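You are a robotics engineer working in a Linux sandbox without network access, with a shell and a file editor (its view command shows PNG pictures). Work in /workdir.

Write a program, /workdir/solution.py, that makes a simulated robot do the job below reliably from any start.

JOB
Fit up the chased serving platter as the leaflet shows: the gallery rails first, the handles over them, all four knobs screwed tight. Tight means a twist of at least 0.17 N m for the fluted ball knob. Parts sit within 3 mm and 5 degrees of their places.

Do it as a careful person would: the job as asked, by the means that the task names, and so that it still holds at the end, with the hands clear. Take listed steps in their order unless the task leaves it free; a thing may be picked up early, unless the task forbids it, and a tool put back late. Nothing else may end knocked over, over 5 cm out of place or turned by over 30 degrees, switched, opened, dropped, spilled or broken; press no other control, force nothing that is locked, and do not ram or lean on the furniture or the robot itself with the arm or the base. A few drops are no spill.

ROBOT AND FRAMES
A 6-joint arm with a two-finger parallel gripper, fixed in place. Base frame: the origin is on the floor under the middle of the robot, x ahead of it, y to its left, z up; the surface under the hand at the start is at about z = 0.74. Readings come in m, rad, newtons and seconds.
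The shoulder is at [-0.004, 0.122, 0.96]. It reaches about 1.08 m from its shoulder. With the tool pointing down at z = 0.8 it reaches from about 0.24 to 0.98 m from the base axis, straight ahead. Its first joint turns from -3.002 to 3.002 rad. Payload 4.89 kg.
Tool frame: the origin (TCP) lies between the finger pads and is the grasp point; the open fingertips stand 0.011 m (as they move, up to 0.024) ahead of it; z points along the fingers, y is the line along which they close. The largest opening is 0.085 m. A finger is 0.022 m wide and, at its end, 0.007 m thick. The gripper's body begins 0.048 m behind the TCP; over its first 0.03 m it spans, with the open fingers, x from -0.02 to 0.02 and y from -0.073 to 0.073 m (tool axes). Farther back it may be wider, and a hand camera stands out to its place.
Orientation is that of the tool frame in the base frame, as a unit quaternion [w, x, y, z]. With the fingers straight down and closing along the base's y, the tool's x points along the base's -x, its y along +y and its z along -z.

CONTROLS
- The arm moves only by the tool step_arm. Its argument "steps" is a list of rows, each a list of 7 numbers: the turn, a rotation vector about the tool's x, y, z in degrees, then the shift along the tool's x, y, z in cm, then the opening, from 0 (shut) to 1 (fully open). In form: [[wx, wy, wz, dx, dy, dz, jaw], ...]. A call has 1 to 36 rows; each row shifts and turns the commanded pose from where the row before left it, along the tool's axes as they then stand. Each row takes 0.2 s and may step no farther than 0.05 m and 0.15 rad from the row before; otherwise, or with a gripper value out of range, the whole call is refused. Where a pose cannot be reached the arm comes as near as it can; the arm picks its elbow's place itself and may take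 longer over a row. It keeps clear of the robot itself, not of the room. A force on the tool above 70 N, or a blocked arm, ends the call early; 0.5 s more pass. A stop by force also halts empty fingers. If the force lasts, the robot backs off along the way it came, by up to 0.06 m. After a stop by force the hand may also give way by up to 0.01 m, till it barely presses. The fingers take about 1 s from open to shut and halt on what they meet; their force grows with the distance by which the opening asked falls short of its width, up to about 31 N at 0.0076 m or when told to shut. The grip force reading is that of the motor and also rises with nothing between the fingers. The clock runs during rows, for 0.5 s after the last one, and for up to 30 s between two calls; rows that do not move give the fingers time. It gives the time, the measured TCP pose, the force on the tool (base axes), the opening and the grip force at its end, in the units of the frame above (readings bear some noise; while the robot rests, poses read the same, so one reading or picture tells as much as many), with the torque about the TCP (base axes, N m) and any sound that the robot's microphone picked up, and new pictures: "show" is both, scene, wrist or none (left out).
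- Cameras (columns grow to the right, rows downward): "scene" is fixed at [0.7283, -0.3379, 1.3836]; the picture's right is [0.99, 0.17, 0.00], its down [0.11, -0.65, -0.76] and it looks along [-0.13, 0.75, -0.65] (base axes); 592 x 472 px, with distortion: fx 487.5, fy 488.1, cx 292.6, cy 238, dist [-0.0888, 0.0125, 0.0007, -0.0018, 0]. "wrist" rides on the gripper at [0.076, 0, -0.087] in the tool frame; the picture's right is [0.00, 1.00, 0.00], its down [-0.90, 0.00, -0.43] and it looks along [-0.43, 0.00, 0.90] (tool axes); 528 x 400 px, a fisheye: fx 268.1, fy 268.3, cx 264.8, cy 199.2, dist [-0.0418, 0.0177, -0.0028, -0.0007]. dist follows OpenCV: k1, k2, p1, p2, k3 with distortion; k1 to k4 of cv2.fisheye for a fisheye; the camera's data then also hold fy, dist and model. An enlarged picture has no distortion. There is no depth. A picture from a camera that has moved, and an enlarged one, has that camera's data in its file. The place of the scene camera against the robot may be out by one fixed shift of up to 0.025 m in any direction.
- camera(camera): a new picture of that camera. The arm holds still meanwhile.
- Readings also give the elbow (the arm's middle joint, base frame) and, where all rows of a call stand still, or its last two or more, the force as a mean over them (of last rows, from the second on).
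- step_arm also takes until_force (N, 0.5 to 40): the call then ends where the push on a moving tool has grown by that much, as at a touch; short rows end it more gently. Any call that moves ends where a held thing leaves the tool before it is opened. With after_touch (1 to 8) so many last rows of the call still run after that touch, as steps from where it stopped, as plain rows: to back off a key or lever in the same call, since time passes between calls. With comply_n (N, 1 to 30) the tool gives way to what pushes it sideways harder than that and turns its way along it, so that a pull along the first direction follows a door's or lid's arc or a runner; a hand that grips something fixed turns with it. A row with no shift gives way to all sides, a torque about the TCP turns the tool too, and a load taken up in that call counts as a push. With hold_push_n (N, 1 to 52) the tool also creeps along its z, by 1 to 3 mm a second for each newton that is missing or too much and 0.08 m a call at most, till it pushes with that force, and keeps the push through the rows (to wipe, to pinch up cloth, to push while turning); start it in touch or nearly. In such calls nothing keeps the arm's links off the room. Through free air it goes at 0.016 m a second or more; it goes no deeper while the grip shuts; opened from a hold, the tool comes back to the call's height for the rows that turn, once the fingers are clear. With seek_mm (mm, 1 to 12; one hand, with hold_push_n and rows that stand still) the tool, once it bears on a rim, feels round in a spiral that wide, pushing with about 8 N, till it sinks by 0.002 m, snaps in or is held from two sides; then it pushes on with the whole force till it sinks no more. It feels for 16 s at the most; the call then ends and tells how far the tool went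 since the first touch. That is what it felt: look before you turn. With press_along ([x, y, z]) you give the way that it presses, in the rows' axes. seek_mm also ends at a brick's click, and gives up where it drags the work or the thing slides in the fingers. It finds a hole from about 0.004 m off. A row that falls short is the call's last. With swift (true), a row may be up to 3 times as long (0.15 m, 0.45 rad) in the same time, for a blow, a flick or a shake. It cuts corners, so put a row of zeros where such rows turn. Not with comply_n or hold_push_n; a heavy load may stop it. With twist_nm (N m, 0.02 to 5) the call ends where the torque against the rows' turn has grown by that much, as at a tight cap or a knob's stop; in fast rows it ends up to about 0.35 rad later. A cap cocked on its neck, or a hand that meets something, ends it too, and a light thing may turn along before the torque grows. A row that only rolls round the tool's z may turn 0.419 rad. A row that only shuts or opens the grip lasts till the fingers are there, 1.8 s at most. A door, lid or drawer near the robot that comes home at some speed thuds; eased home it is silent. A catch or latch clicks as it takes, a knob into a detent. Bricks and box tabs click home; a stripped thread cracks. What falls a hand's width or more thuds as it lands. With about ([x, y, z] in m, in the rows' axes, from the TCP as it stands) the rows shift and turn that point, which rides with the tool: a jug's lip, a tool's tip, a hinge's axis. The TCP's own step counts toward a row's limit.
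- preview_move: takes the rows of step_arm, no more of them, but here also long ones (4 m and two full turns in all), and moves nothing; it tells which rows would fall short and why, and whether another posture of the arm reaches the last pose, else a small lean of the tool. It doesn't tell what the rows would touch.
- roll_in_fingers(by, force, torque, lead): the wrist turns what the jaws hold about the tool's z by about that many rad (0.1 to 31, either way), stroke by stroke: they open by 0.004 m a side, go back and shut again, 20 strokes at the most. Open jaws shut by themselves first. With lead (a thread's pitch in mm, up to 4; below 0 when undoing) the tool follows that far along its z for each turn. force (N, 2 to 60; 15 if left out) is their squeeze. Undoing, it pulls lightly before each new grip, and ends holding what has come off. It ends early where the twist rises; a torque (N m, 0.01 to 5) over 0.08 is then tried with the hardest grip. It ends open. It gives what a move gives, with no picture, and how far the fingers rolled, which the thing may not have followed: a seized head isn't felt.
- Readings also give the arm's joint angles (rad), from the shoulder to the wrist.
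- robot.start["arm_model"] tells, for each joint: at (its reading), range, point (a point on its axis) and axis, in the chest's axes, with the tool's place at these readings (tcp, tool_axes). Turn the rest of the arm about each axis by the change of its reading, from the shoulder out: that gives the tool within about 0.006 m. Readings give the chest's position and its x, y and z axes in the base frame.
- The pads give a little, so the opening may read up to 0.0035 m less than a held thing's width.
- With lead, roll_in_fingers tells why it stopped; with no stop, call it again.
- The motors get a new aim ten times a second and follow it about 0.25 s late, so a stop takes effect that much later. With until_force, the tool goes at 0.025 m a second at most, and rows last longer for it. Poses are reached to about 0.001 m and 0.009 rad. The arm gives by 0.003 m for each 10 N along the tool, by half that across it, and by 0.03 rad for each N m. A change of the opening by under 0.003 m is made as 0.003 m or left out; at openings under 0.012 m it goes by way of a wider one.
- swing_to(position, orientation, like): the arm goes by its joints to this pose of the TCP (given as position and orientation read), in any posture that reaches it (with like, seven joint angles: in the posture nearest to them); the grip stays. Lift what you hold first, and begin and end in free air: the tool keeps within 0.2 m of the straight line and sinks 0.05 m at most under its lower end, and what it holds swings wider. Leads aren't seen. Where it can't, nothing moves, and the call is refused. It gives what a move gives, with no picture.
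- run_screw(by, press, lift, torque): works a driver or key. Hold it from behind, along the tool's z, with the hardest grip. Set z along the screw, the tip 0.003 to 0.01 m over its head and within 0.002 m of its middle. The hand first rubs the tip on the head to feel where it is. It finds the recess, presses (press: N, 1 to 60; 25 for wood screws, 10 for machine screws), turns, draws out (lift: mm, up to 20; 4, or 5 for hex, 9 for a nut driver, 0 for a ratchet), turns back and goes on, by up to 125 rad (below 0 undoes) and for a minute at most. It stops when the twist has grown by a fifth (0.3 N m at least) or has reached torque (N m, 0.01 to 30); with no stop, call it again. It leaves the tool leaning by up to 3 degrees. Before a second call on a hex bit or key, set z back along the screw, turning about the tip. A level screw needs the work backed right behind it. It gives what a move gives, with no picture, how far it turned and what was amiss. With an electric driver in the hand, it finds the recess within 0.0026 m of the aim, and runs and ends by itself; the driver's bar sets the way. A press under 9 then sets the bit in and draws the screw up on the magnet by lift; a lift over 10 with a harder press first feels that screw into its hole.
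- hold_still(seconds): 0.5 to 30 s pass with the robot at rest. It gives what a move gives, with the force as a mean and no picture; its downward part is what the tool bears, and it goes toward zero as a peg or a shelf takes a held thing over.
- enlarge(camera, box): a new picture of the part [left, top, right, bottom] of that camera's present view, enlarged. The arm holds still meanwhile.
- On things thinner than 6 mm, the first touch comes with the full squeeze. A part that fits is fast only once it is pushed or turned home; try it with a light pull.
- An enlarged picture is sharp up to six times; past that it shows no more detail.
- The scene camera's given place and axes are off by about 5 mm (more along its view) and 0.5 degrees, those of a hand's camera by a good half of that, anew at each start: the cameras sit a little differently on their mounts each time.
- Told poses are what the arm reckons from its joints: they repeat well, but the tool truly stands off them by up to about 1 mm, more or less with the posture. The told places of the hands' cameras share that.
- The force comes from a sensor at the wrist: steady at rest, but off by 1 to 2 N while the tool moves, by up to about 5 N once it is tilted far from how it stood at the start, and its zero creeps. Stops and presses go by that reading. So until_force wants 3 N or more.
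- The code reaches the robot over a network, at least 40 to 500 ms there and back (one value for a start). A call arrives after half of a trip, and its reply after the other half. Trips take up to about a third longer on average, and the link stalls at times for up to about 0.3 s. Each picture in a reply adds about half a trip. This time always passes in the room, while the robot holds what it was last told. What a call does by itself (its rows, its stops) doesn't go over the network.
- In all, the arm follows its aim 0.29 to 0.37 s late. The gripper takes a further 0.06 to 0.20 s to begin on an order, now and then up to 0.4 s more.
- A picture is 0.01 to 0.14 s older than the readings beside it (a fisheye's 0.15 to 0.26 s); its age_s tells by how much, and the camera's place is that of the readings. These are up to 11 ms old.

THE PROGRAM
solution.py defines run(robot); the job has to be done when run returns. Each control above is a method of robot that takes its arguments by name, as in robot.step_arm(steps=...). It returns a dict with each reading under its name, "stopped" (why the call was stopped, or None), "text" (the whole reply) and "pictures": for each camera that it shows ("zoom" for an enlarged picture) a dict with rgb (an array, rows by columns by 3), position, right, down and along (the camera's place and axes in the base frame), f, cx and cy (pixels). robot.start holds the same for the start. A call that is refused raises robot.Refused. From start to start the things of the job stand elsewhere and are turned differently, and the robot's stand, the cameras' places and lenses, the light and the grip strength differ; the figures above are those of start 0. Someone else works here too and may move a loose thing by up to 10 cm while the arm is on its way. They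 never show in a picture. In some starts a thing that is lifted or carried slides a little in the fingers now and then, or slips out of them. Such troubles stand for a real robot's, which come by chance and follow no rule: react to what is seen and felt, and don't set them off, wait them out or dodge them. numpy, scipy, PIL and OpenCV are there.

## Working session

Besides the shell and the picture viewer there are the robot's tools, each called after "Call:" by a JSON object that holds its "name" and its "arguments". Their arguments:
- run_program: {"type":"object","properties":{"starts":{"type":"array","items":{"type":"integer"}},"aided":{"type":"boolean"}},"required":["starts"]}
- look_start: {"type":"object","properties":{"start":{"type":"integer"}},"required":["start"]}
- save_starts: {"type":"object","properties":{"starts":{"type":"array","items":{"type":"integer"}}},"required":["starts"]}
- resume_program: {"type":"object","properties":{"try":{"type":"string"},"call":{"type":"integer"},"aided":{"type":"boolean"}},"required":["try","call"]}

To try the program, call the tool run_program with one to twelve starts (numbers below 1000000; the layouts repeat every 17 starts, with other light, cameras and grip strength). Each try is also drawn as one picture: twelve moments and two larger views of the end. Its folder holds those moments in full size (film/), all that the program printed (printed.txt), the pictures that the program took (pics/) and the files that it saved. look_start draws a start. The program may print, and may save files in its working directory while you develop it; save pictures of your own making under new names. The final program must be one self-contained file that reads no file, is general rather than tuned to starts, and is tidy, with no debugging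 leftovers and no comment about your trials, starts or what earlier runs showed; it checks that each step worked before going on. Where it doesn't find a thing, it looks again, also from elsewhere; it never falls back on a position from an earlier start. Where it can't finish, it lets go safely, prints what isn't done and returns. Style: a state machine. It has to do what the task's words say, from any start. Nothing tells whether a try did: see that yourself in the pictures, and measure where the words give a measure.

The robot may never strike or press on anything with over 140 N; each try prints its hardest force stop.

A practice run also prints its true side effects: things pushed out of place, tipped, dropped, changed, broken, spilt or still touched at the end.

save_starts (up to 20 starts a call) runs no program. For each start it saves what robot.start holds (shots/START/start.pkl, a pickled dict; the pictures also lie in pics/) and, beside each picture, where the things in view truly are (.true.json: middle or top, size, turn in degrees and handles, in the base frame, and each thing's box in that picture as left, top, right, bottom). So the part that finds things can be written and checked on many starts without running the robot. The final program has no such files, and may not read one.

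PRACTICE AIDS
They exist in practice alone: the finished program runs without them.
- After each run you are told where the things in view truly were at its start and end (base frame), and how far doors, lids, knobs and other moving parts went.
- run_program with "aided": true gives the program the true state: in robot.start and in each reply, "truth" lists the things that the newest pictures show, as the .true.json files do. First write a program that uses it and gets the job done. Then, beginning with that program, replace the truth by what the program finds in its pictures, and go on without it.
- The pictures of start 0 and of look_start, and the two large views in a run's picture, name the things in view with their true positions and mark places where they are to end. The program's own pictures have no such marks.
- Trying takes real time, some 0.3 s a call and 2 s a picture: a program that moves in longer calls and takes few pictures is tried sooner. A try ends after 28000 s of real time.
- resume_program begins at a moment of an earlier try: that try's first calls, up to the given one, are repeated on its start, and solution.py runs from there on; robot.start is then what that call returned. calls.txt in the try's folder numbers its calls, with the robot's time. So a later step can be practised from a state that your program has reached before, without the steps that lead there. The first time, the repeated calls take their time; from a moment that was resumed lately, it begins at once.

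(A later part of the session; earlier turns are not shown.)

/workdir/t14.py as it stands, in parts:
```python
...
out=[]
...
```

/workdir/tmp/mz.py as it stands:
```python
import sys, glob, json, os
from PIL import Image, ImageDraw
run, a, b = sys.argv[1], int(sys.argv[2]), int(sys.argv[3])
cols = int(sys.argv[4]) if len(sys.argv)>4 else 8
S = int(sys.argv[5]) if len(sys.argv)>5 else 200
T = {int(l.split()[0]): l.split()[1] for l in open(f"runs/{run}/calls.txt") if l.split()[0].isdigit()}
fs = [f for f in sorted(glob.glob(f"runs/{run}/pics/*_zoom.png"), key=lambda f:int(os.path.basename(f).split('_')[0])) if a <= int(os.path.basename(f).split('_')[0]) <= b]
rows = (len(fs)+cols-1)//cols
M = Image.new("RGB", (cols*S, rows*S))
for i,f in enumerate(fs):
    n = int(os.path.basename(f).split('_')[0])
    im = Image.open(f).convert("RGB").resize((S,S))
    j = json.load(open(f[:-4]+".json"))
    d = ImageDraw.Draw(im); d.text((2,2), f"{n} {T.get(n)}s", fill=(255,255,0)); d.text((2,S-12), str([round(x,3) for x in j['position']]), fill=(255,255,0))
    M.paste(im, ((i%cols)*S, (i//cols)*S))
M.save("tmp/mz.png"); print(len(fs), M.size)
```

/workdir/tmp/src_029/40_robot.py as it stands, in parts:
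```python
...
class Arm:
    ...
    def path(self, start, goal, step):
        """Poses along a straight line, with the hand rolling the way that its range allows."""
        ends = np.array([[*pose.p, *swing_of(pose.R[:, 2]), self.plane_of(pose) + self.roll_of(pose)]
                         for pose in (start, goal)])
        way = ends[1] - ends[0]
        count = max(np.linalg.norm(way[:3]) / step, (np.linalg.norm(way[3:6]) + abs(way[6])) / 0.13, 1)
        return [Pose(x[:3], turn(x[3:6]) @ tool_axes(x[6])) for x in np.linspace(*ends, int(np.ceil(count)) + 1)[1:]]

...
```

```bash
cd /workdir; python3 - <<'E'
import glob,json,os
fs=sorted(glob.glob('runs/030_start600/pics/*_zoom.json'),key=lambda f:int(os.path.basename(f).split('_')[0]))
last=None;out=[]
for f in fs[:215]:
    j=json.load(open(f)); n=int(os.path.basename(f).split('_')[0])
    z=j['position'][2]
    c='survey' if j['f']<700 else 'inspect' if z>1.045 else 'held' if z<0.9 else 'align/glimpse' if z<0.985 else 'locate'
    if c!=last: out.append(f'{n}:{c}')
    last=c
print(' '.join(out))
E
```

```text
6:survey 29:inspect 61:locate 68:align/glimpse 73:held 84:survey 122:inspect 135:locate 141:align/glimpse 146:held 149:align/glimpse 150:survey 151:align/glimpse 176:survey 196:inspect 208:locate 218:held 222:align/glimpse 223:survey 224:align/glimpse 243:survey 278:inspect 290:survey 310:inspect 322:locate 355:inspect 363:survey 397:inspect 409:locate 415:align/glimpse 425:survey 444:inspect 456:survey 490:inspect 502:locate 517:survey
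```

```bash
cd /workdir; python3 tmp/mz.py 030_start600 61 121 8 150; cp tmp/mz.png tmp/mz1.png; python3 tmp/mz.py 030_start600 122 242 10 130
```

```text
21 (1200, 450)
41 (1300, 650)
```

View /workdir/tmp/mz.png

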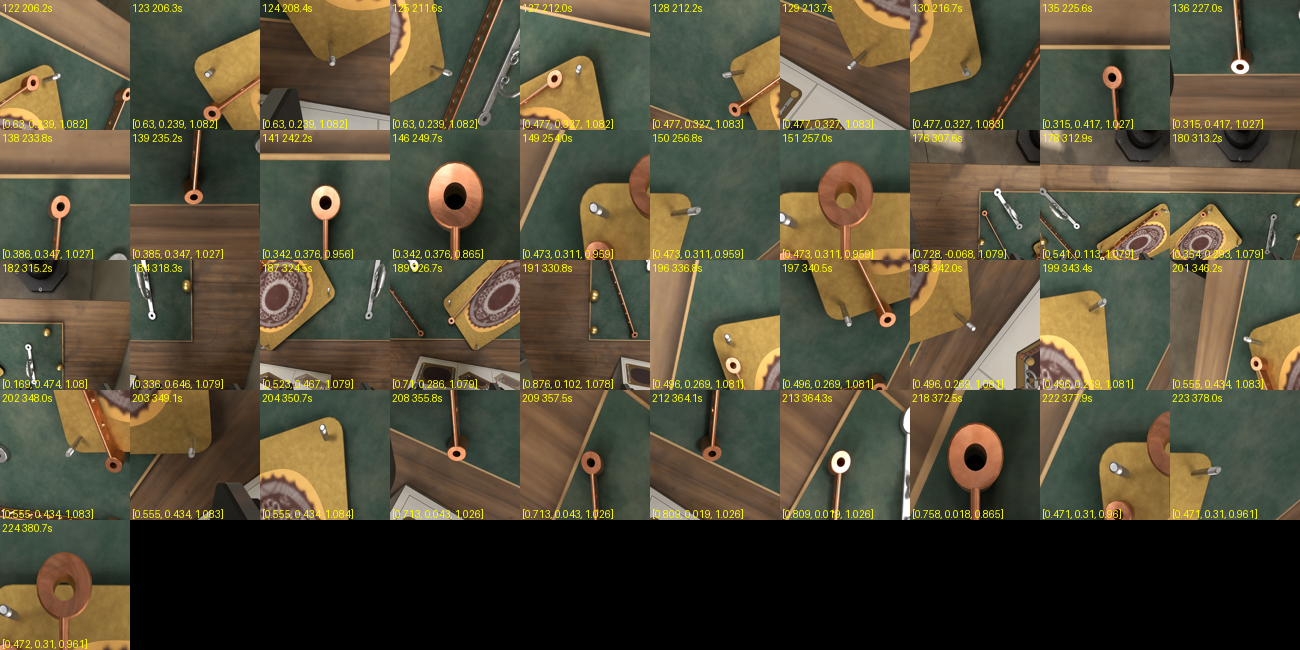

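```bash
cd /workdir; ls; wc -l src/*; cmp solution.py tmp/solution_030.py && echo same
```

```text
build.py
dev.py
exp1.py
exp2.py
exp3.py
exp4.py
exp5.py
exp6.py
head0.py
head1.py
head2.py
load.py
mont.py
pics
rec.py
replay.py
runs
shots
show.py
sm.sh
sm2.sh
solution.py
src
start0
t1.py
t10.py
t11.py
t12.py
t13.py
t14.py
t15.py
t16.py
t17.py
t18.py
t19.py
t2.py
t20.py
t21.py
t22.py
t23.py
t24.py
t25.py
t26.py
t27.py
t28.py
t29.py
t3.py
t30.py
t31.py
t32.py
t33.py
t34.py
t35.py
t36.py
t4.py
t5.py
t6.py
t7.py
t8.py
t9.py
tail_survey.py
tmp
tr.sh
vis0.py
  202 src/10_base.py
  272 src/30_fine.py
   87 src/35_knob.py
  113 src/36_coarse.py
  237 src/40_robot.py
  162 src/50_inspect.py
  152 src/60_plan.py
  465 src/70_job.py
 1690 total
same
```

```bash
cd /workdir; cat src/70_job.py
```

```text
# ---------------------------------------------------------------- the job

TIGHT = 0.25                    # N m with which the knobs are pulled up
TIGHT_ENOUGH = 0.19             # N m that will do where the fingers slip before that
PITCH = 0.00125                 # how far a knob travels in one turn
HEAVY = 6.5                     # N that are more than any part weighs, and less than the platter
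PATIENCE = 20                   # how often a state may be entered for one seat


class State(Enum):
    BEGIN = auto()
    SURVEY = auto()
    INSPECT = auto()
    CHOOSE = auto()
    LOCATE = auto()
    ROLL_OVER = auto()
    GRASP = auto()
    PUT_DOWN = auto()
    ALIGN = auto()
    SLIP_ON = auto()
    START_THREAD = auto()
    SCREW = auto()
    UNSCREW = auto()
    RECOVER = auto()
    FINISH = auto()


class Job:
    """The state machine. Each state is the method of its name, and gives the next state."""

    def __init__(self, robot):
        self.robot, self.arm = robot, Arm(robot)
        self.bench = self.inspector = self.platter = None
        self.seats = ([Seat(RAIL, (0, 1)), Seat(RAIL, (2, 3)), Seat(HANDLE, (1, 2)), Seat(HANDLE, (3, 0))]
                      + [Seat(KNOB, (k,)) for k in range(4)])
        self.loose = []         # (score, part) of what the last survey showed and has not been taken up yet
        self.bumps = []         # places at which the fingertips may have met something unseen
        self.seat = None        # the seat in work
        self.part = None        # the part for it
        self.found = False      # whether that part has been seen from close by
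        self.origin = None      # the pose of the tool in which it was taken
        self.held = None        # that part's pose in the tool's axes, while it is in the fingers
        self.taken = None       # how it showed there just after the fingers had shut
        self.tight = False      # whether the knob on the seat in work has taken the full twist
        self.stale = True       # whether things may have moved since the last survey
        self.troubles = (Trouble, robot.Refused, ValueError, IndexError)    # the last two come of an unusable picture
        self.trouble = None
        self.visits = Counter()

    def run(self):
        state = State.BEGIN
        while state is not State.FINISH and self.visits[state] < PATIENCE:
            self.visits[state] += 1
            trace("==", state.name, self.arm.reading["clock"], len(self.robot.log))  #dbg
            if self.arm.reading["clock"] > LIMIT: break  #dbg
            try:
                state = getattr(self, state.name.lower())()
            except self.troubles as trouble:
                trace("TROUBLE", trouble, self.arm.pose.p)  #dbg
                self.trouble, state = trouble, State.RECOVER
        self.finish()

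    # ------------------------------------------------------------ helpers

    @property
    def hang(self):
        """How far the fingers, or what they hold, reach below the TCP."""
        return max(FINGERTIP, np.linalg.norm(self.held.p[1:])) if self.held else FINGERTIP

    def holding(self):
        return self.held is not None and self.arm.reading["width"] > 0.5 * self.part.kind.width

    def tops(self):
        """For each stud, the kind of the uppermost part that is fitted on it."""
        tops = dict.fromkeys(range(4))
        tops.update({k: seat.kind for seat in self.seats if seat.filled for k in seat.studs})
        return tops

    def fitted(self):
        return [seat.part(self.platter) for seat in self.seats if seat.filled]

    def obstacles(self):
        """Points on all that is known to stand about, but for the part in work."""
        x, y = np.meshgrid(*(np.linspace(-size / 2, size / 2, 20) for size in PLATE_SIZE))
        plate = np.vstack([np.column_stack([x.ravel(), y.ravel(), 0 * x.ravel()]), *rectangle(PLATE_SIZE, 0.004)])
        points = [self.platter.at(plate - STUD_HEIGHT * UP)]
        points += [self.platter.at(stroke(tip, tip - STUD_HEIGHT * UP, 5)) for tip in STUDS]
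        points += [part.points() for part in self.fitted() + [part for score, part in self.loose if score > 0.5]]
        return np.vstack(points + self.bumps)

    def overhang(self, seat):
        """How far the platter's feet under a seat stand out over the board's edge."""
        feet = self.bench.board.local(self.platter.at(STUDS[list(seat.studs)]))[:, :2]
        return (np.abs(feet) - BOARD_SIZE / 2).max()

    def tool_at_seat(self):
        """The pose of the tool with the held part on its seat, the way round that is easiest for the arm."""
        seat = self.seat.part(self.platter).pose
        yaws = np.arange(24) * np.pi / 12 if self.seat.kind is KNOB else (0, np.pi)
        tools = [seat.nudged([0, 0, 0, 0, 0, yaw]) * self.held.inverse() for yaw in yaws]
        return min(tools, key=lambda tool: abs(self.arm.roll_of(tool)))

    def carry(self, goal, nearby=False):
        """Take the held part to over the goal. A knob would bounce away if it fell far, so it goes slowly and low."""
        if self.part.kind is KNOB and not self.stale:
            way = plan_low_way(self.bench, goal, self.hang, self.obstacles())
            arrived = self.arm.drive([*way, way[-1]], 0.005, until_force=8)
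            trace("low carry", len(way), arrived, [round(1e3 * (tool.p[2] - self.hang - self.bench.board.p[2])) for tool in way[::4] + way[-1:]], self.arm.reading["stopped"])  #dbg
            if arrived:
                return
        self.bench.travel(goal, self.hang, bulky=self.part.kind is not KNOB and not nearby)

    def depth(self):
        """How far the held part's foot is below the studs' tips."""
        return -self.platter.local(self.arm.pose.at(self.held.p))[2]

    def back_off(self):
        """Draw the held part up off the studs, to try again."""
        if self.arm.feel(self.arm.aim.shifted((self.depth() + 0.01) * self.platter.R[:, 2]), 8):
            self.let_go()
            raise Trouble(f"the {self.seat.kind.name} does not come off the studs")
        self.stale = self.seat.kind is KNOB or self.visits[State.ALIGN] % 2 == 0
        return State.PUT_DOWN if self.stale else State.ALIGN

    def feel_for_stud(self, free):
        """Lower the held knob bit by bit. Its countersink pushes it toward the stud, so go with any sideways push."""
        axis = self.platter.R[:, 2]
        step, drift = -0.004 * axis, 0 * axis
        for _ in range(16):
            push = self.arm.nudge(step) - free
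            borne = push @ axis
            across = push - borne * axis
            trace("  feel", 1e3 * self.depth(), push @ self.arm.pose.R)  #dbg
            if not self.holding():
                raise Trouble("the knob slipped")
            if borne > 1 and np.linalg.norm(across) > 0.3 + 0.08 * borne and unit(across) @ drift > -0.3:
                drift = unit(across)
                step = 0.001 * drift
            elif borne < 3.5 and self.depth() < 0.006:
                step = -0.001 * axis
            else:
                return

    def let_go(self, by=0.012):
        """Open the fingers a little and draw them off along their length, as far as the arm can."""
        self.held = None
        self.arm.grip(min(MAX_OPENING, self.arm.reading["width"] + by))
        self.arm.drive([self.arm.aim.nudged([0, 0, -0.03, 0, 0, 0])] * 2, 0.01)

    def shy_off(self, grip):
        """The fingers have met more than the part. Draw them off, and keep them away from there next time."""
        self.bumps += [self.arm.pose.at([0, side * (grip.opening / 2 + 0.004), FINGERTIP - 0.006]) for side in (-1, 1)]
        self.let_go(grip.opening - self.arm.reading["width"])
        self.stale = True
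        return State.SURVEY

    def leave(self, play):
        """Leave the held part on the felt. A leaning hand slides away level, so that the part can settle."""
        arm = self.arm
        self.part, self.held = Part(self.part.kind, arm.pose * self.held), None
        arm.grip(arm.reading["width"] + play)
        arm.move(arm.aim.shifted(0.001 * UP - 0.012 * arm.aim.R[:, 2] * [1, 1, 0]), step=0.002)
        self.let_go(0.003)
        return State.SURVEY if self.stale else State.LOCATE

    def clear_view(self):
        """Lift the empty hand and open it wide, so that the camera sees between the fingers."""
        self.arm.move(self.bench.above(self.arm.aim))
        self.arm.grip(MAX_OPENING)

    def reach_round_knob(self, offset):
        """Bring the open fingers down round the knob that sits on the seat in work, offset from its place."""
        self.part = self.seat.part(self.platter.shifted(self.platter.R @ offset))
        self.held = Pose(np.array([0, 0, KNOB.hold[1]]), tool_axes(0))
        tool = self.tool_at_seat().shifted(offset[2] * self.platter.R[:, 2])
        self.held, self.arm.opening = None, KNOB.width + 0.011
        self.bench.travel(tool)
        if self.arm.touch(tool, 5):
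            raise Trouble("the fingers do not get round the knob")

    # ------------------------------------------------------------ states

    def begin(self):
        """Find the board, and come in over it at the height at which the hand starts."""
        reading = self.robot.start if self.visits[State.BEGIN] == 1 else self.robot.camera(camera="scene")
        board = find_board(reading["pictures"]["scene"])
        if board is None:
            return State.BEGIN
        self.bench = Bench(self.arm, board)
        self.inspector = Inspector(self.robot, self.arm, self.bench)
        self.arm.move(Pose(board.at([-0.1, 0, self.arm.pose.p[2] - board.p[2]]), self.arm.pose.R))
        return State.SURVEY

    def survey(self):
        """Find the platter and the loose parts, roughly."""
        self.clear_view()
        platter, self.loose = self.inspector.survey()
        trace([(p.kind.name[0], round(s, 2), p.pose.p[:2].round(3).tolist()) for s, p in self.loose])  #dbg
        if platter is None:
            return State.SURVEY
        flipped = self.platter and platter.R[:, 0] @ self.platter.R[:, 0] < 0
        self.platter = platter.nudged([0, 0, 0, 0, 0, np.pi if flipped else 0])
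        if self.seat and self.seat.kind is KNOB:
            self.loose += self.inspector.knobs_on_plate(self.platter)
        self.stale = False
        return State.INSPECT

    def inspect(self):
        """Measure the platter, and see whether the seat in work holds its part as it should."""
        seat, tops = self.seat, self.tops()
        if seat and seat.kind is KNOB:
            del tops[seat.studs[0]]
        elif seat:
            tops.update(dict.fromkeys(seat.studs, seat.kind))
        self.clear_view()
        platter = self.inspector.platter(self.platter, tops, (-0.7, 0.0, 0.7)[self.visits[State.INSPECT] % 3])
        if platter is None:
            return State.SURVEY
        self.platter = platter
        self.bench.make_room(platter.at(np.vstack(rectangle(PLATE_SIZE, 1))))
        offsets = seat and self.inspector.on_seat(seat, platter)
        if offsets is None or np.abs(offsets[:, :2]).max() > 0.0025:
            return State.SURVEY if self.stale else State.CHOOSE
        home = np.abs(offsets[:, 2]).max() < (0.0035 if seat.kind is KNOB else 0.0025)
        if seat.kind is KNOB and not (home and self.tight):
            self.reach_round_knob(offsets[0] * UP)
            return State.UNSCREW if self.tight else State.SCREW
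        if not home:
            return State.SURVEY if self.stale else State.CHOOSE
        seat.filled, self.seat, self.tight, self.stale = True, None, False, False
        self.bumps.clear()
        self.visits.clear()
        return State.CHOOSE

    def choose(self):
        """Take the next empty seat in the leaflet's order, and the likeliest part for it.

        Of like seats, the one that is best borne by the board comes first, so that the platter does not tip.
        Of like parts, one that has fallen over comes last, when there is more room to stand it up.
        Of the knobs that show plainly, the nearest is taken, so that it has no long way to be carried.
        """
        def rank(k):
            score, part = self.loose[k]
            plain = score > 0.55 and not part.lying
            way = np.linalg.norm(part.pose.p - self.seat.part(self.platter).pose.p)
            return plain, -way if plain and part.kind is KNOB else score

        empty = [seat for seat in self.seats if not seat.filled]
        if not empty:
            return State.FINISH
        self.seat = self.seat or min((seat for seat in empty if seat.kind is empty[0].kind), key=self.overhang)
        self.loose = [(score, part) for score, part in self.loose
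                      if not any(other.kind is part.kind and np.linalg.norm((other.pose.p - part.pose.p)[:2]) < 0.025
                                 for other in self.fitted())]
        suitable = [k for k, (_, part) in enumerate(self.loose) if part.kind is self.seat.kind]
        if not suitable:
            return State.SURVEY
        self.part, self.found = self.loose.pop(max(suitable, key=rank))[1], False
        return State.LOCATE

    def locate(self):
        """Measure the part from close by."""
        self.clear_view()
        self.part = self.inspector.part(self.part)
        if self.part is None or any(other.kind is self.part.kind and other.covers(self.part) for other in self.fitted()):
            return State.SURVEY if self.found else State.CHOOSE
        self.found = True
        self.loose = [(score, part) for score, part in self.loose if not self.part.covers(part)]
        self.bench.make_room(self.part.points())
        return State.ROLL_OVER if self.part.needs_rolling else State.GRASP

    def roll_over(self):
        """Roll a rail that is not on its foot by a quarter turn. Without room for that, it is first taken elsewhere."""
        arm, tools = self.arm, plan_roll(self.bench, self.part, self.obstacles(), 0.002)
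        if tools is None:
            return State.GRASP
        arm.opening = RAIL.top + 0.012
        self.bench.travel(tools[0])
        if arm.touch(tools[0], 6) or arm.grip(0.0) < RAIL.top - 0.005:
            self.let_go()
            raise Trouble("the fingers missed the rail's eye")
        held = arm.pose.inverse() * self.part.pose
        trace("pinch", round(self.part.tilt, 1), arm.reading["width"], arm.reading["ft_force"], 1e3 * (arm.pose.p - tools[0].p))  #dbg
        arm.drive([tool.shifted(0.001 * UP) for tool in tools], 0.01, until_force=20)
        trace("rolled", arm.reading["stopped"], arm.reading["width"], arm.reading["ft_force"], 1e3 * (arm.pose.p - tools[-1].p))  #dbg
        arm.feel(tools[-1].shifted(-0.0015 * UP), 10)
        trace("down", bool(arm.reading["stopped"]), 1e3 * (arm.pose.p - tools[-1].p), arm.reading["ft_force"])  #dbg
        self.held = held
        return self.leave(0.004)

    def grasp(self):
        """Take the part and lift it. A last look tells if it has moved; each third time the fingers find that out."""
        arm, part = self.arm, self.part
        grip = plan_grip(self.bench, part, self.obstacles())
        arm.opening = grip.opening
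        self.bench.travel(grip.tool)
        if grip.square and self.visits[State.GRASP] % 3:
            moved = self.inspector.glimpse(part, 0.008)
            if moved is None or np.linalg.norm(moved) > 0.0025:
                return State.LOCATE
        arm.move(drawn_back(grip.tool))
        if arm.touch(grip.tool, 6):
            trace("touched on the way down", 1e3 * grip.tool.local(arm.pose.p), arm.reading["ft_force"])  #dbg
            if grip.tool.local(arm.pose.p)[2] < -0.009:
                return self.shy_off(grip)
            arm.move(arm.aim.nudged([0, 0, -0.0015, 0, 0, 0]))
        self.origin, held, empty = arm.pose, arm.pose.inverse() * part.pose, arm.reading["ft_force"][2]
        if arm.grip(0.0) > grip.width + 0.002:
            trace("TROUBLE too wide", arm.reading["width"])  #dbg
            return self.shy_off(grip)
        trace("grip", arm.reading["width"], arm.reading["finger_force"], arm.reading["ft_force"], held.p * 1e3, grip.square, round(np.degrees(angle_between(grip.tool.R[:, 2], -UP))))  #dbg
        self.held = held.shifted([0, -held.p[1] if grip.square else 0, 0])
        if not self.holding():
            raise Trouble(f"the fingers missed the {part.kind.name}")
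        self.taken = self.inspector.glimpse(Part(part.kind, arm.pose * self.held), 0.006) if grip.square else None
        out = -arm.aim.R[:, 2] if part.kind is KNOB else UP
        stuck = arm.feel(arm.aim.shifted(0.02 * out), np.clip(10 + arm.reading["ft_force"][2], 10, 40))
        if stuck or empty - arm.reading["ft_force"][2] > HEAVY:
            trace("TROUBLE heavy", stuck, empty - arm.reading["ft_force"][2])  #dbg
            arm.drive([self.origin], 0.004)
            return self.shy_off(grip)
        return State.PUT_DOWN if self.taken is None else State.ALIGN

    def put_down(self):
        """Set the held part down on the felt, turned toward upright, to take it up anew. Without room, put it back."""
        arm, kind = self.arm, self.part.kind
        tool = plan_rest(self.bench, kind, self.held, self.obstacles()) or self.origin
        trace("rest", 1e3 * self.bench.board.local(tool.p), tool.R[:, 2], arm.roll_of(tool))  #dbg
        self.carry(Pose(tool.p, turn(-swing_of(tool.R[:, 2])) @ tool.R))
        self.carry(tool, nearby=True)
        arm.touch(tool.shifted(-0.004 * UP), 4)
        trace("down", bool(arm.reading["stopped"]), 1e3 * (arm.pose.p - tool.p), arm.reading["ft_force"])  #dbg
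        return self.leave(0.018 if kind is HANDLE else 0.006)

    def align(self):
        """Carry the part over its seat, measure both again, and bring it down to just over the studs."""
        arm, kind = self.arm, self.seat.kind
        tool = self.tool_at_seat()
        near = max(self.seat.studs, key=lambda k: tool.local(self.platter.at(STUDS[k]))[0])
        inward = 0.035 * np.sign(tool.local(self.platter.p)[1])
        studs, asides, spread = {RAIL: ([near, 3 - near], [(0, inward, 0)], BARELY),
                                 HANDLE: (self.seat.studs, [(-0.05, inward, 0)], BARELY),
                                 KNOB: ([near], [(0, -0.05, 0), (0, 0.05, 0)], UNTURNED)}[kind]
        seen = []
        for aside in asides:
            self.carry(Pose(tool.at(aside), tool.R))
            seen += self.inspector.studs_from_here(self.platter, {k: self.tops()[k] for k in studs})
        platter, _, kept = fit_pose(self.platter, STUDS, seen, spread)
        trace("check", len(kept), [s and round(s.score, 2) for _, s in seen], 1e3 * (platter.p - self.platter.p), np.degrees(rotvec_of(self.platter.R.T @ platter.R)))  #dbg
        self.stale = not kept or not platter.near(self.platter, 0.004, 0.02)
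        shows = self.inspector.glimpse(Part(kind, arm.pose * self.held), 0.008)
        if self.stale or shows is None or np.linalg.norm(shows - self.taken) > 0.001:
            return State.PUT_DOWN
        correction = shows * [1, 0, 0]
        self.platter, self.held, self.taken = platter, self.held.shifted(correction), shows - correction
        entry = self.tool_at_seat().shifted((0.005 - kind.seat) * platter.R[:, 2])
        self.carry(entry, nearby=True)
        if arm.touch(entry, 6):
            raise Trouble("something is in the way over the studs")
        arm.settle(entry)
        trace("entry", 1e3 * (arm.pose.p - entry.p), np.degrees(rotvec_of(entry.R.T @ arm.pose.R)), arm.reading["ft_force"])  #dbg
        return State.START_THREAD if kind is KNOB else State.SLIP_ON

    def slip_on(self):
        """Lower a rail or a handle over its two studs."""
        arm, full = self.arm, -self.seat.kind.seat
        for _ in range(5):
            arm.feel(arm.aim.shifted((self.depth() - full) * self.platter.R[:, 2]), 7, step=0.002)
            trace("slip", bool(arm.reading["stopped"]), 1e3 * (full - self.depth()), arm.reading["ft_force"], arm.reading["moment"])  #dbg
            if not self.holding():
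                raise Trouble(f"the {self.seat.kind.name} slipped")
            if self.depth() > full - 0.003:
                break
        if self.depth() < 0.6 * full:
            return self.back_off()
        self.let_go()
        self.stale = True
        return State.INSPECT

    def start_thread(self):
        """Set the knob on its stud and give it a first turn. It is let go only if it then holds against a light pull."""
        arm, axis, entry = self.arm, self.platter.R[:, 2], self.arm.aim
        for x, y in ((0, 0), (1, 0), (-1, 0), (0, 1), (0, -1)):
            arm.settle(entry.nudged([0.0025 * x, 0.0025 * y, 0, 0, 0, 0]))
            free = arm.nudge(0 * axis)
            self.feel_for_stud(free)
            trace("knob on", (x, y), 1e3 * self.depth(), 1e3 * entry.local(arm.pose.p)[:2], 1e3 * self.held.p[:2], 1e3 * self.taken[:2])  #dbg
            if self.depth() > 0.002:
                arm.drive([arm.aim.swung(-2.0 * axis, arm.aim.at(self.held.p)).shifted(-PITCH / 3 * axis)], 1.0, twist_nm=0.15)
                trace("first turn", 1e3 * self.depth(), arm.reading["stopped"], arm.reading["ft_force"], arm.reading["moment"])  #dbg
            while self.depth() > -0.001:
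                pull = (free - arm.nudge(0.001 * axis)) @ axis
                trace("  pull", pull, 1e3 * self.depth())  #dbg
                if pull > 1.4:
                    arm.nudge(-0.001 * axis)
                    self.part = Part(KNOB, arm.pose * self.held)
                    return State.SCREW
            arm.move(arm.aim.shifted(0.004 * axis))
        return self.back_off()

    def screw(self):
        """Turn the knob till it is tight. If that takes more turns than the thread has, the fingers slip and squeeze harder."""
        arm, axis = self.arm, self.platter.R[:, 2]
        self.held, self.stale = None, True
        start, rolled, why = arm.aim, 0.0, ""
        way = self.platter.local(self.part.pose.p)[2] - KNOB.seat
        while not why and rolled < 10 * 2 * np.pi:
            arm.settle(start.shifted(-axis * min(rolled / (2 * np.pi) * PITCH, way - 0.002)))
            more, why = arm.roll(by=7.0, force=15 if rolled < 40 else 30, torque=TIGHT, lead=1000 * PITCH)
            rolled += more
            trace("roll", round(rolled, 1), arm.reading["strokes"], 1e3 * start.local(arm.pose.p), round(np.degrees(angle_between(arm.pose.R[:, 2], -axis)), 1), round(arm.roll_of(arm.pose), 2), why)  #dbg
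        slipped_at = re.search(r"at about ([\d.]+) N m", why)
        self.tight = float(slipped_at[1]) >= TIGHT_ENOUGH if slipped_at else "rose to the torque" in why
        self.let_go(0.003)
        return State.INSPECT

    def unscrew(self):
        """Take off a knob that has gone tight too high up."""
        arm, self.tight = self.arm, False
        for _ in range(4):
            arm.roll(by=-14.0, force=15, torque=2 * TIGHT, lead=-1000 * PITCH)
            trace("undo", arm.reading["fingers rolled"], arm.reading["stopped"], arm.reading["width"], arm.reading["finger_force"])  #dbg
            if arm.reading["width"] < KNOB.width + 0.002:
                arm.grip(0.0)
                self.held = Pose(np.array([0, 0, KNOB.hold[1]]), tool_axes(0))
                self.back_off()
                return State.PUT_DOWN
        raise Trouble("a knob is stuck on its stud")

    def recover(self):
        """After a stop, a slip or a miss: get clear, and start again from what is there."""
        self.stale = True
        self.arm.drive([self.arm.aim], 1.0)
        if self.holding():
            return State.PUT_DOWN
        self.let_go()
        return State.SURVEY

    def finish(self):
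        """Put down what is still held, take the hand away and tell what is not done."""
        for step in (self.free_hand, self.withdraw):
            try:
                step()
            except self.troubles as trouble:
                self.trouble = trouble
        undone = Counter(seat.kind.name for seat in self.seats if not seat.filled)
        if undone:
            print("Not fitted:", ", ".join(f"{count} x {name}" for name, count in undone.items()))
            print("Last trouble:", self.trouble or "something was not found, or did not go on")
        else:
            print("The platter is fitted up.")

    def free_hand(self):
        if self.holding():
            self.put_down()

    def withdraw(self):
        if self.bench:
            self.bench.travel(Pose(self.bench.board.at([-0.1, 0, 0.25]), tool_axes(self.bench.yaw)), self.hang)


def run(robot):
    Job(robot).run()
```

```bash
cd /workdir; cat src/10_base.py src/40_robot.py
```

```text
"""Fit up the serving platter: two gallery rails, two handles over them, four knobs screwed tight.

The hand camera finds and measures everything; the scene camera only tells where the felt board is.
The job is run by a state machine (class Job) that checks each step before it goes on.
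All lengths are in metres, all angles in radians, all places in the base frame.
"""
import re
from collections import Counter
from dataclasses import dataclass
from enum import Enum, auto
from itertools import product

import cv2
import numpy as np
from scipy.ndimage import map_coordinates, maximum_filter
from scipy.optimize import least_squares, minimize
from scipy.spatial import cKDTree
from scipy.spatial.transform import Rotation

# ---------------------------------------------------------------- the kit

TABLE_Z = 0.74
BOARD_SIZE = np.array([0.30, 0.76])
BOARD_THICK = 0.010
PLATE_SIZE = np.array([0.28, 0.18])
STUDS = np.array([[1, 1, 0], [-1, 1, 0], [-1, -1, 0], [1, -1, 0]]) * [0.122, 0.072, 0]
STUD_HEIGHT = 0.0355            # from the plate's top to a stud's tip
PLATTER_HEIGHT = 0.0495         # from its feet to a stud's tip
STUD_RADIUS = 0.003
TIP_RADIUS = 0.002              # the flat end of a stud
HOLE_RADIUS = 0.0036            # the hole of an eye, seen from above
SINK_RADIUS = 0.0046            # the same hole from below, where it is countersunk
FOOT_RINGS = (0.0095, 0.00435)  # the rim of a knob's foot, and the mouth of its hole

UP = np.array([0.0, 0.0, 1.0])
ASKEW = np.array([0.6, 0.8, 0.01])      # a direction that nothing is likely to lie along


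@dataclass(frozen=True)
class Kind:
    """A kind of part. Its origin is the middle of its foot, its x runs from eye to eye and its z is up."""
    name: str
    span: float                 # from eye to eye
    rim: float                  # the radius of an eye, or of a knob
    top: float                  # the height of an eye's top face, or of a knob's middle
    seat: float                 # the height of its foot above the studs' tips, once fitted
    hold: tuple                 # where the TCP is when it is held, as (x, z)
    width: float                # what the fingers read on it
    opening: float              # the opening with which it is taken
    profile: tuple              # of an eye or a knob, as (radius, height above top) in millimetres


RAIL = Kind("rail", 0.244, 0.0087, 0.018, -0.0355, (-0.027, 0.028), 0.0032, 0.026, ((8.7, -18), (8.7, 0)))
HANDLE = Kind("handle", 0.144, 0.0107, 0.007, -0.0175, (0.0, 0.050), 0.0125, 0.034, ((10.7, -7), (10.7, 0)))
KNOB = Kind("knob", 0.0, 0.0125, 0.0118, -0.0105, (0.0, 0.0245), 0.0249, 0.040,
            ((9.1, -11.8), (11.9, -7.4), (12.5, 1.1), (11.0, 6.2), (6.7, 10.2), (3.9, 11.8)))

# a handle's arch, and the thick piece at its crown
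ARCH = np.array([[0.030 * np.cos(a), 0, 0.022 + 0.021 * np.sin(a)] for a in np.linspace(-0.8, np.pi + 0.8, 40)])
CROWN = np.array([0, 0, 0.043])
CROWN_PROFILE = ((4.5, -15.5), (6.1, -11.5), (6.1, 11.5), (4.5, 15.5))


# ---------------------------------------------------------------- geometry

def unit(v):
    return v / np.linalg.norm(v, axis=-1, keepdims=True)


def wrap(angle, period=2 * np.pi):
    return (angle + period / 2) % period - period / 2


def heading(yaw):
    return np.array([np.cos(yaw), np.sin(yaw), 0.0])


def bearing(v):
    return float(np.arctan2(v[1], v[0]))


def turn(rotvec):
    return Rotation.from_rotvec(rotvec).as_matrix()


def rotvec_of(matrix):
    return Rotation.from_matrix(matrix).as_rotvec()


def angle_between(a, b):
    return float(np.arccos(np.clip(unit(a) @ unit(b), -1, 1)))


def frame(x, z):
    """Axes (as columns) with the given z, and x as near to the given one as that allows."""
    z = unit(np.asarray(z, float))
    x = unit(x - z * (x @ z))
    return np.column_stack([x, np.cross(z, x), z])


def tool_axes(yaw, lean=0.0):
    """Fingers down, the camera behind them as seen along yaw; lean swings the fingertips ahead."""
    return frame(-heading(yaw), heading(yaw) * np.sin(lean) - UP * np.cos(lean))


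@dataclass
class Pose:
    p: np.ndarray
    R: np.ndarray

    def __mul__(self, other):
        return Pose(self.at(other.p), self.R @ other.R)

    def at(self, local):
        return self.p + np.asarray(local) @ self.R.T

    def local(self, points):
        return (np.asarray(points) - self.p) @ self.R

    def inverse(self):
        return Pose(-self.p @ self.R, self.R.T)

    def shifted(self, by):
        return Pose(self.p + by, self.R)

    def nudged(self, six):
        """Shifted by six[:3] and turned by six[3:], both in the pose's own axes."""
        return self * Pose(np.asarray(six[:3], float), turn(six[3:]))

    def swung(self, rotvec, pivot):
        return Pose(pivot + turn(rotvec) @ (self.p - pivot), turn(rotvec) @ self.R)

    def near(self, other, distance, angle):
        return (np.linalg.norm(self.p - other.p) <= distance
                and np.linalg.norm(rotvec_of(self.R.T @ other.R)) <= angle)


@dataclass
class Part:
    kind: Kind
    pose: Pose

    @property
    def features(self):
        """The middles of its eyes' top faces, or a knob's middle."""
        ends = (-0.5, 0.5) if self.kind.span else (0.0,)
        return self.pose.at([[end * self.kind.span, 0, self.kind.top] for end in ends])

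    @property
    def model(self):
        return self.pose.local(self.features)

    @property
    def tilt(self):
        return angle_between(self.pose.R[:, 2], UP)

    @property
    def lying(self):
        """Whether a bar is on its side."""
        return self.kind is not KNOB and 0.8 < self.tilt < 2.3

    @property
    def needs_rolling(self):
        return self.kind is RAIL and self.tilt > 0.8

    def turned(self, up):
        """The part turned about its own length, so that its top points along up."""
        axes = frame(self.pose.R[:, 0] + 1e-6 * ASKEW, up + 1e-6 * ASKEW[::-1])
        return Part(self.kind, Pose(self.pose.p + self.kind.top / 2 * (self.pose.R - axes)[:, 2], axes))

    def fallen(self):
        """The bar as it lies once it has fallen over to the side that it leans to. A handle's arch dips a little."""
        return self.turned(unit(self.pose.R[:, 2] * [1, 1, 0] + 1e-6 * ASKEW) - 0.11 * (self.kind is HANDLE) * UP)

    def points(self):
        """Points spread over it, to keep clear of."""
        kind = self.kind
        ends = np.array([[-0.5, 0, 0], [0.5, 0, 0]]) * kind.span
        points = [circle(Pose(end, np.eye(3)), radius, 12, below=-kind.top - height)
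                  for end in ends for radius, height in np.divide(kind.profile, 1000)]
        points += [stroke(*ends + height * UP, 30) for height in (0.0, kind.top)]
        if kind is HANDLE:
            points += [line + [0, side * kind.width / 2, 0] for line in (points[-2], ARCH) for side in (-1, 0, 1)]
        return self.pose.at(np.vstack(points))

    def covers(self, other):
        """Whether most of the other part lies where this one is, so that both cannot be there."""
        return np.median(cKDTree(self.points()[:, :2]).query(other.points()[:, :2])[0]) < 0.008


@dataclass
class Seat:
    """Where a part belongs, in the platter's axes, and on which studs."""
    kind: Kind
    studs: tuple
    filled: bool = False

    def part(self, platter):
        """The part as it lies once it is fitted."""
        tips = STUDS[list(self.studs)]
        along = tips[-1] - tips[0] if self.kind.span else np.array([1.0, 0, 0])
        return Part(self.kind, platter * Pose(tips.mean(0) + self.kind.seat * UP, frame(along, UP)))


# ---------------------------------------------------------------- the robot

MAX_OPENING = 0.085
FINGERTIP = 0.024               # ahead of the TCP, with the fingers shut
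HAND_LENGTH = 0.242             # from the wrist's middle to the TCP
WRIST_LINK = 0.0997
SIDE_OFFSET = 0.133             # of the wrist from the arm's plane
STRETCH = (0.30, 0.812)         # how near and how far the wrist may be from the shoulder
ROLL_LIMIT = 2.85
HEADROOM = 0.095                # nothing on the board stands higher than this
LEAFLET_SLOPE = 0.45            # how far the leaflet leans back for its height, at the least


class Trouble(Exception):
    """A step did not work out."""


def swing_of(z):
    """The shortest turn that takes straight down to z, as a rotation vector."""
    return unit(np.cross(-UP, z) + 1e-12) * angle_between(-UP, z)


class Arm:
    """Moves the tool and keeps the newest reading."""

    def __init__(self, robot):
        self.robot = robot
        self.shoulder = np.add(robot.start["chest position"], robot.start["arm_model"]["point"][0])
        self.opening = min(robot.start["width"], MAX_OPENING)
        self.take(robot.start)

    def take(self, reading, aim=None):
        """Note a reading. The next rows count from aim if the tool is there, else from where it is."""
        self.reading = reading
        self.pose = Pose(np.array(reading["position"]), Rotation.from_quat(np.roll(reading["orientation"], -1)).as_matrix())
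        self.aim = aim if aim and not reading["stopped"] and self.pose.near(aim, 0.0012, 0.009) else self.pose

    def plane_of(self, tool):
        """The bearing of the arm's plane for a pose of the tool."""
        wrist = tool.p - HAND_LENGTH * tool.R[:, 2] - self.shoulder
        return bearing(wrist) - np.arcsin(min(1.0, SIDE_OFFSET / np.hypot(*wrist[:2])))

    def wrist_of(self, tool):
        """The wrist's three joints for a pose of the tool, from the hand to the forearm."""
        side = heading(self.plane_of(tool) + np.pi / 2)
        links = [HAND_LENGTH * tool.R[:, 2], WRIST_LINK * unit(np.cross(tool.R[:, 2], side)), SIDE_OFFSET * side]
        return tool.p - np.cumsum(links, axis=0)

    def roll_of(self, tool):
        """How far the hand is rolled from the middle of its range."""
        upright = turn(-swing_of(tool.R[:, 2])) @ tool.R
        return wrap(bearing(-upright[:, 0]) - self.plane_of(tool))

    def reaches(self, tool):
        stretch = np.linalg.norm(self.wrist_of(tool)[-1] - self.shoulder)
        return STRETCH[0] < stretch < STRETCH[1] and abs(self.roll_of(tool)) < ROLL_LIMIT

    def path(self, start, goal, step):
        """Poses along a straight line, with the hand rolling the way that its range allows."""
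        ends = np.array([[*pose.p, *swing_of(pose.R[:, 2]), self.plane_of(pose) + self.roll_of(pose)]
                         for pose in (start, goal)])
        way = ends[1] - ends[0]
        count = max(np.linalg.norm(way[:3]) / step, (np.linalg.norm(way[3:6]) + abs(way[6])) / 0.13, 1)
        return [Pose(x[:3], turn(x[3:6]) @ tool_axes(x[6])) for x in np.linspace(*ends, int(np.ceil(count)) + 1)[1:]]

    def drive(self, goals, step, **options):
        """Run through the goals. False if a force or a limit of the arm ended the move."""
        poses = [self.aim]
        for goal in goals:
            poses += self.path(poses[-1], goal, step)
        rows = [[*np.degrees(rotvec_of(a.R.T @ b.R)), *100 * a.local(b.p), self.opening / MAX_OPENING]
                for a, b in zip(poses, poses[1:])]
        for first in range(0, len(rows), 36):
            steps = np.array(rows[first:first + 36]).tolist()
            aim = poses[first + len(steps)]
            self.take(self.robot.step_arm(steps=steps, **options), aim)
            if "left the tool" in (self.reading["stopped"] or ""):
                raise Trouble("a part slipped out of the fingers")
            if self.reading["stopped"] or not self.pose.near(aim, 0.006, 0.05):
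                return False
        return True

    def move(self, *goals, step=0.035):
        """Go through free air, and come to rest."""
        if not self.drive([*goals, goals[-1]], step):
            raise Trouble(self.reading["stopped"] or "the arm fell short of its goal")

    def settle(self, goal):
        """Go to a pose as exactly as the arm can."""
        for _ in range(3):
            self.move(goal, step=0.015)
            if self.aim is not self.pose:
                return

    def feel(self, goal, force, step=0.004):
        """Go slowly toward the goal. True if the tool touched something on the way."""
        return not self.drive([goal], step, until_force=force)

    def touch(self, goal, force):
        """Like feel, but a stop only counts when it comes twice at the same place, as the force reads unevenly."""
        stop = None
        for _ in range(8):
            if not self.feel(goal, force):
                return False
            if stop and self.pose.near(stop, 0.001, 0.02):
                break
            stop = self.pose
        return True

    def nudge(self, by):
        """Shift the tool a little and let it rest. Gives the force on it then."""
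        if not self.drive([self.aim.shifted(by)] * 4, 1.0):
            raise Trouble(self.reading["stopped"] or "the arm fell short of its goal")
        return np.array(self.reading["mean force"])

    def roll(self, **options):
        """Turn what is between the fingers, stroke by stroke. Gives how far, and why it stopped early."""
        self.take(self.robot.roll_in_fingers(**options))
        self.opening = self.reading["width"]
        return abs(float(self.reading["fingers rolled"])), self.reading["stopped"] or ""

    def grip(self, opening):
        """Open or shut the fingers. Gives the width at which they end."""
        self.opening = opening
        self.drive([self.aim], 1.0)
        return self.reading["width"]


class Camera:
    """Takes enlarged pictures with the hand camera."""

    def __init__(self, robot, arm):
        self.robot, self.arm, self.mount = robot, arm, CAMERA
        self.lens = robot.start["pictures"]["wrist"]

    def look(self, point, half):
        """A view of all that lies within about half of the point."""
        lens, local = self.lens, (self.arm.pose * self.mount).local(point)
        off = angle_between(local, UP)
        pixel = unit(local[:2]) * lens["f"] * off * np.polyval([*lens["dist"][::-1], 1], off ** 2) + [lens["cx"], lens["cy"]]
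        size = np.array(lens["rgb"].shape[1::-1])
        half = np.clip(lens["f"] * np.arctan(half / np.linalg.norm(local)), 44, size.min() / 2)
        pixel = np.clip(pixel, half, size - half)
        reply = self.robot.enlarge(camera="wrist", box=[int(c) for c in (*pixel - half, *pixel + half)])
        return View.of(reply["pictures"]["zoom"], self.mount, self.arm.reading["clock"])


def hand_boxes(opening):
    """The fingers, their links, the hand and its camera as boxes in the tool's axes: lower and upper corners."""
    half = opening / 2
    boxes = [([-0.011, half, 0.0], [0.011, half + 0.008, FINGERTIP]),
             ([-0.011, half, -0.02], [0.011, half + 0.02, 0.002]),
             ([-0.02, half, -0.045], [0.02, half + 0.04, -0.02]),
             ([-0.03, 0.0, -0.09], [0.03, 0.07, -0.045]),
             ([-0.05, 0.0, -0.3], [0.05, 0.05, -0.09]),
             ([0.04, 0.0, -0.12], [0.105, 0.02, -0.07])]
    return np.array(boxes).transpose(1, 0, 2)


def hand_corners(opening):
    lower, upper = hand_boxes(opening)
    return np.vstack([np.column_stack([x[:, 0], side * upper[:, 1], z[:, 2]])
                      for x in (lower, upper) for side in (-1, 1) for z in (lower, upper)])


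def clearance(tool, opening, obstacles):
    """How far the hand keeps from the obstacles' points; below 0 where it runs into them."""
    local = tool.local(obstacles)[:, None]
    local[..., 1] = np.abs(local[..., 1])
    lower, upper = hand_boxes(opening)
    gaps = np.maximum(lower - local, local - upper)
    return float((np.linalg.norm(np.maximum(0, gaps), axis=-1) + np.minimum(0, gaps.max(-1))).min())


class Bench:
    """The felt board, and the room about it in which the arm works. Its x points away from the robot."""

    def __init__(self, arm, board):
        self.arm, self.board = arm, board
        self.back = BOARD_SIZE[0] / 2 + 0.04        # the leaflet's foot lies no nearer than this

    @property
    def yaw(self):
        return bearing(self.board.R[:, 0])

    def make_room(self, points):
        """Things stand at these points, so the leaflet begins behind them."""
        self.back = max(self.back, self.board.local(points)[:, 0].max() + 0.015)

    def allows(self, tool, opening=None):
        """Whether the arm reaches the pose with its hand and wrist clear of the table, the leaflet and the walls."""
        wrist = self.board.local(self.arm.wrist_of(tool))
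        hand = self.board.local(tool.at(hand_corners(opening or self.arm.opening)))
        return (self.arm.reaches(tool) and np.abs(wrist[:, 1]).max() < BOARD_SIZE[1] / 2 + 0.05
                and wrist[:, 2].min() > 0.12 and np.all(wrist[:, 0] < 0.08 + 0.6 * wrist[:, 2])
                and np.all(hand[:, 0] < self.back + LEAFLET_SLOPE * (hand[:, 2] + BOARD_THICK)))

    def leaned(self, tool, pivot, opening=None):
        """The tool's pose, swung about the pivot by as little as it takes to be allowed. None if nothing does."""
        outward = unit((pivot - self.arm.shoulder) * [1, 1, 0])
        endward = self.board.R[:, 1] * np.sign(self.board.local(pivot)[1])
        for lean in np.arange(0, 0.65, 0.03):
            for way in (outward, unit(outward + endward), endward, self.board.R[:, 0]):
                swung = tool.swung(lean * np.cross(way, UP), pivot)
                if self.allows(swung, opening):
                    return swung
        return None

    def easy_yaw(self, yaw, point):
        """Of a yaw and its opposite, the one that rolls the hand less at that point."""
        plane = self.arm.plane_of(Pose(point, tool_axes(0)))
        return plane + wrap(yaw - plane, np.pi)

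    def above(self, tool, hang=FINGERTIP):
        """The pose over this one at which all that reaches hang below the TCP clears the things on the board."""
        raised = tool.shifted(UP * max(0.0, self.board.p[2] + HEADROOM + hang - tool.p[2]))
        return self.leaned(raised, raised.p) or raised

    def travel(self, goal, hang=FINGERTIP, bulky=False):
        """Go up and across to the pose above the goal. A bulky load is turned over the middle of the board."""
        way = [self.above(self.arm.aim, hang), self.above(goal, hang)]
        if bulky:
            between = self.arm.path(*way, 0.01)
            middle = between[len(between) // 2]
            way.insert(1, middle.shifted(-self.board.R[:, 0] * max(0.0, self.board.local(middle.p)[0])))
        self.arm.move(*way)

    def stand(self, target, yaw, height, back, side=0.0, orbit=0.0):
        """Bring the camera to a place from which it sees the target, behind and beside it as seen along yaw."""
        axes = tool_axes(yaw)
        eye = target + height * UP - back * heading(yaw) + side * heading(yaw + np.pi / 2)
        tool = self.leaned(Pose(eye - axes @ CAMERA.p, axes).swung(orbit * heading(yaw), target), target)
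        if tool:
            self.travel(tool)
        return tool is not None
```

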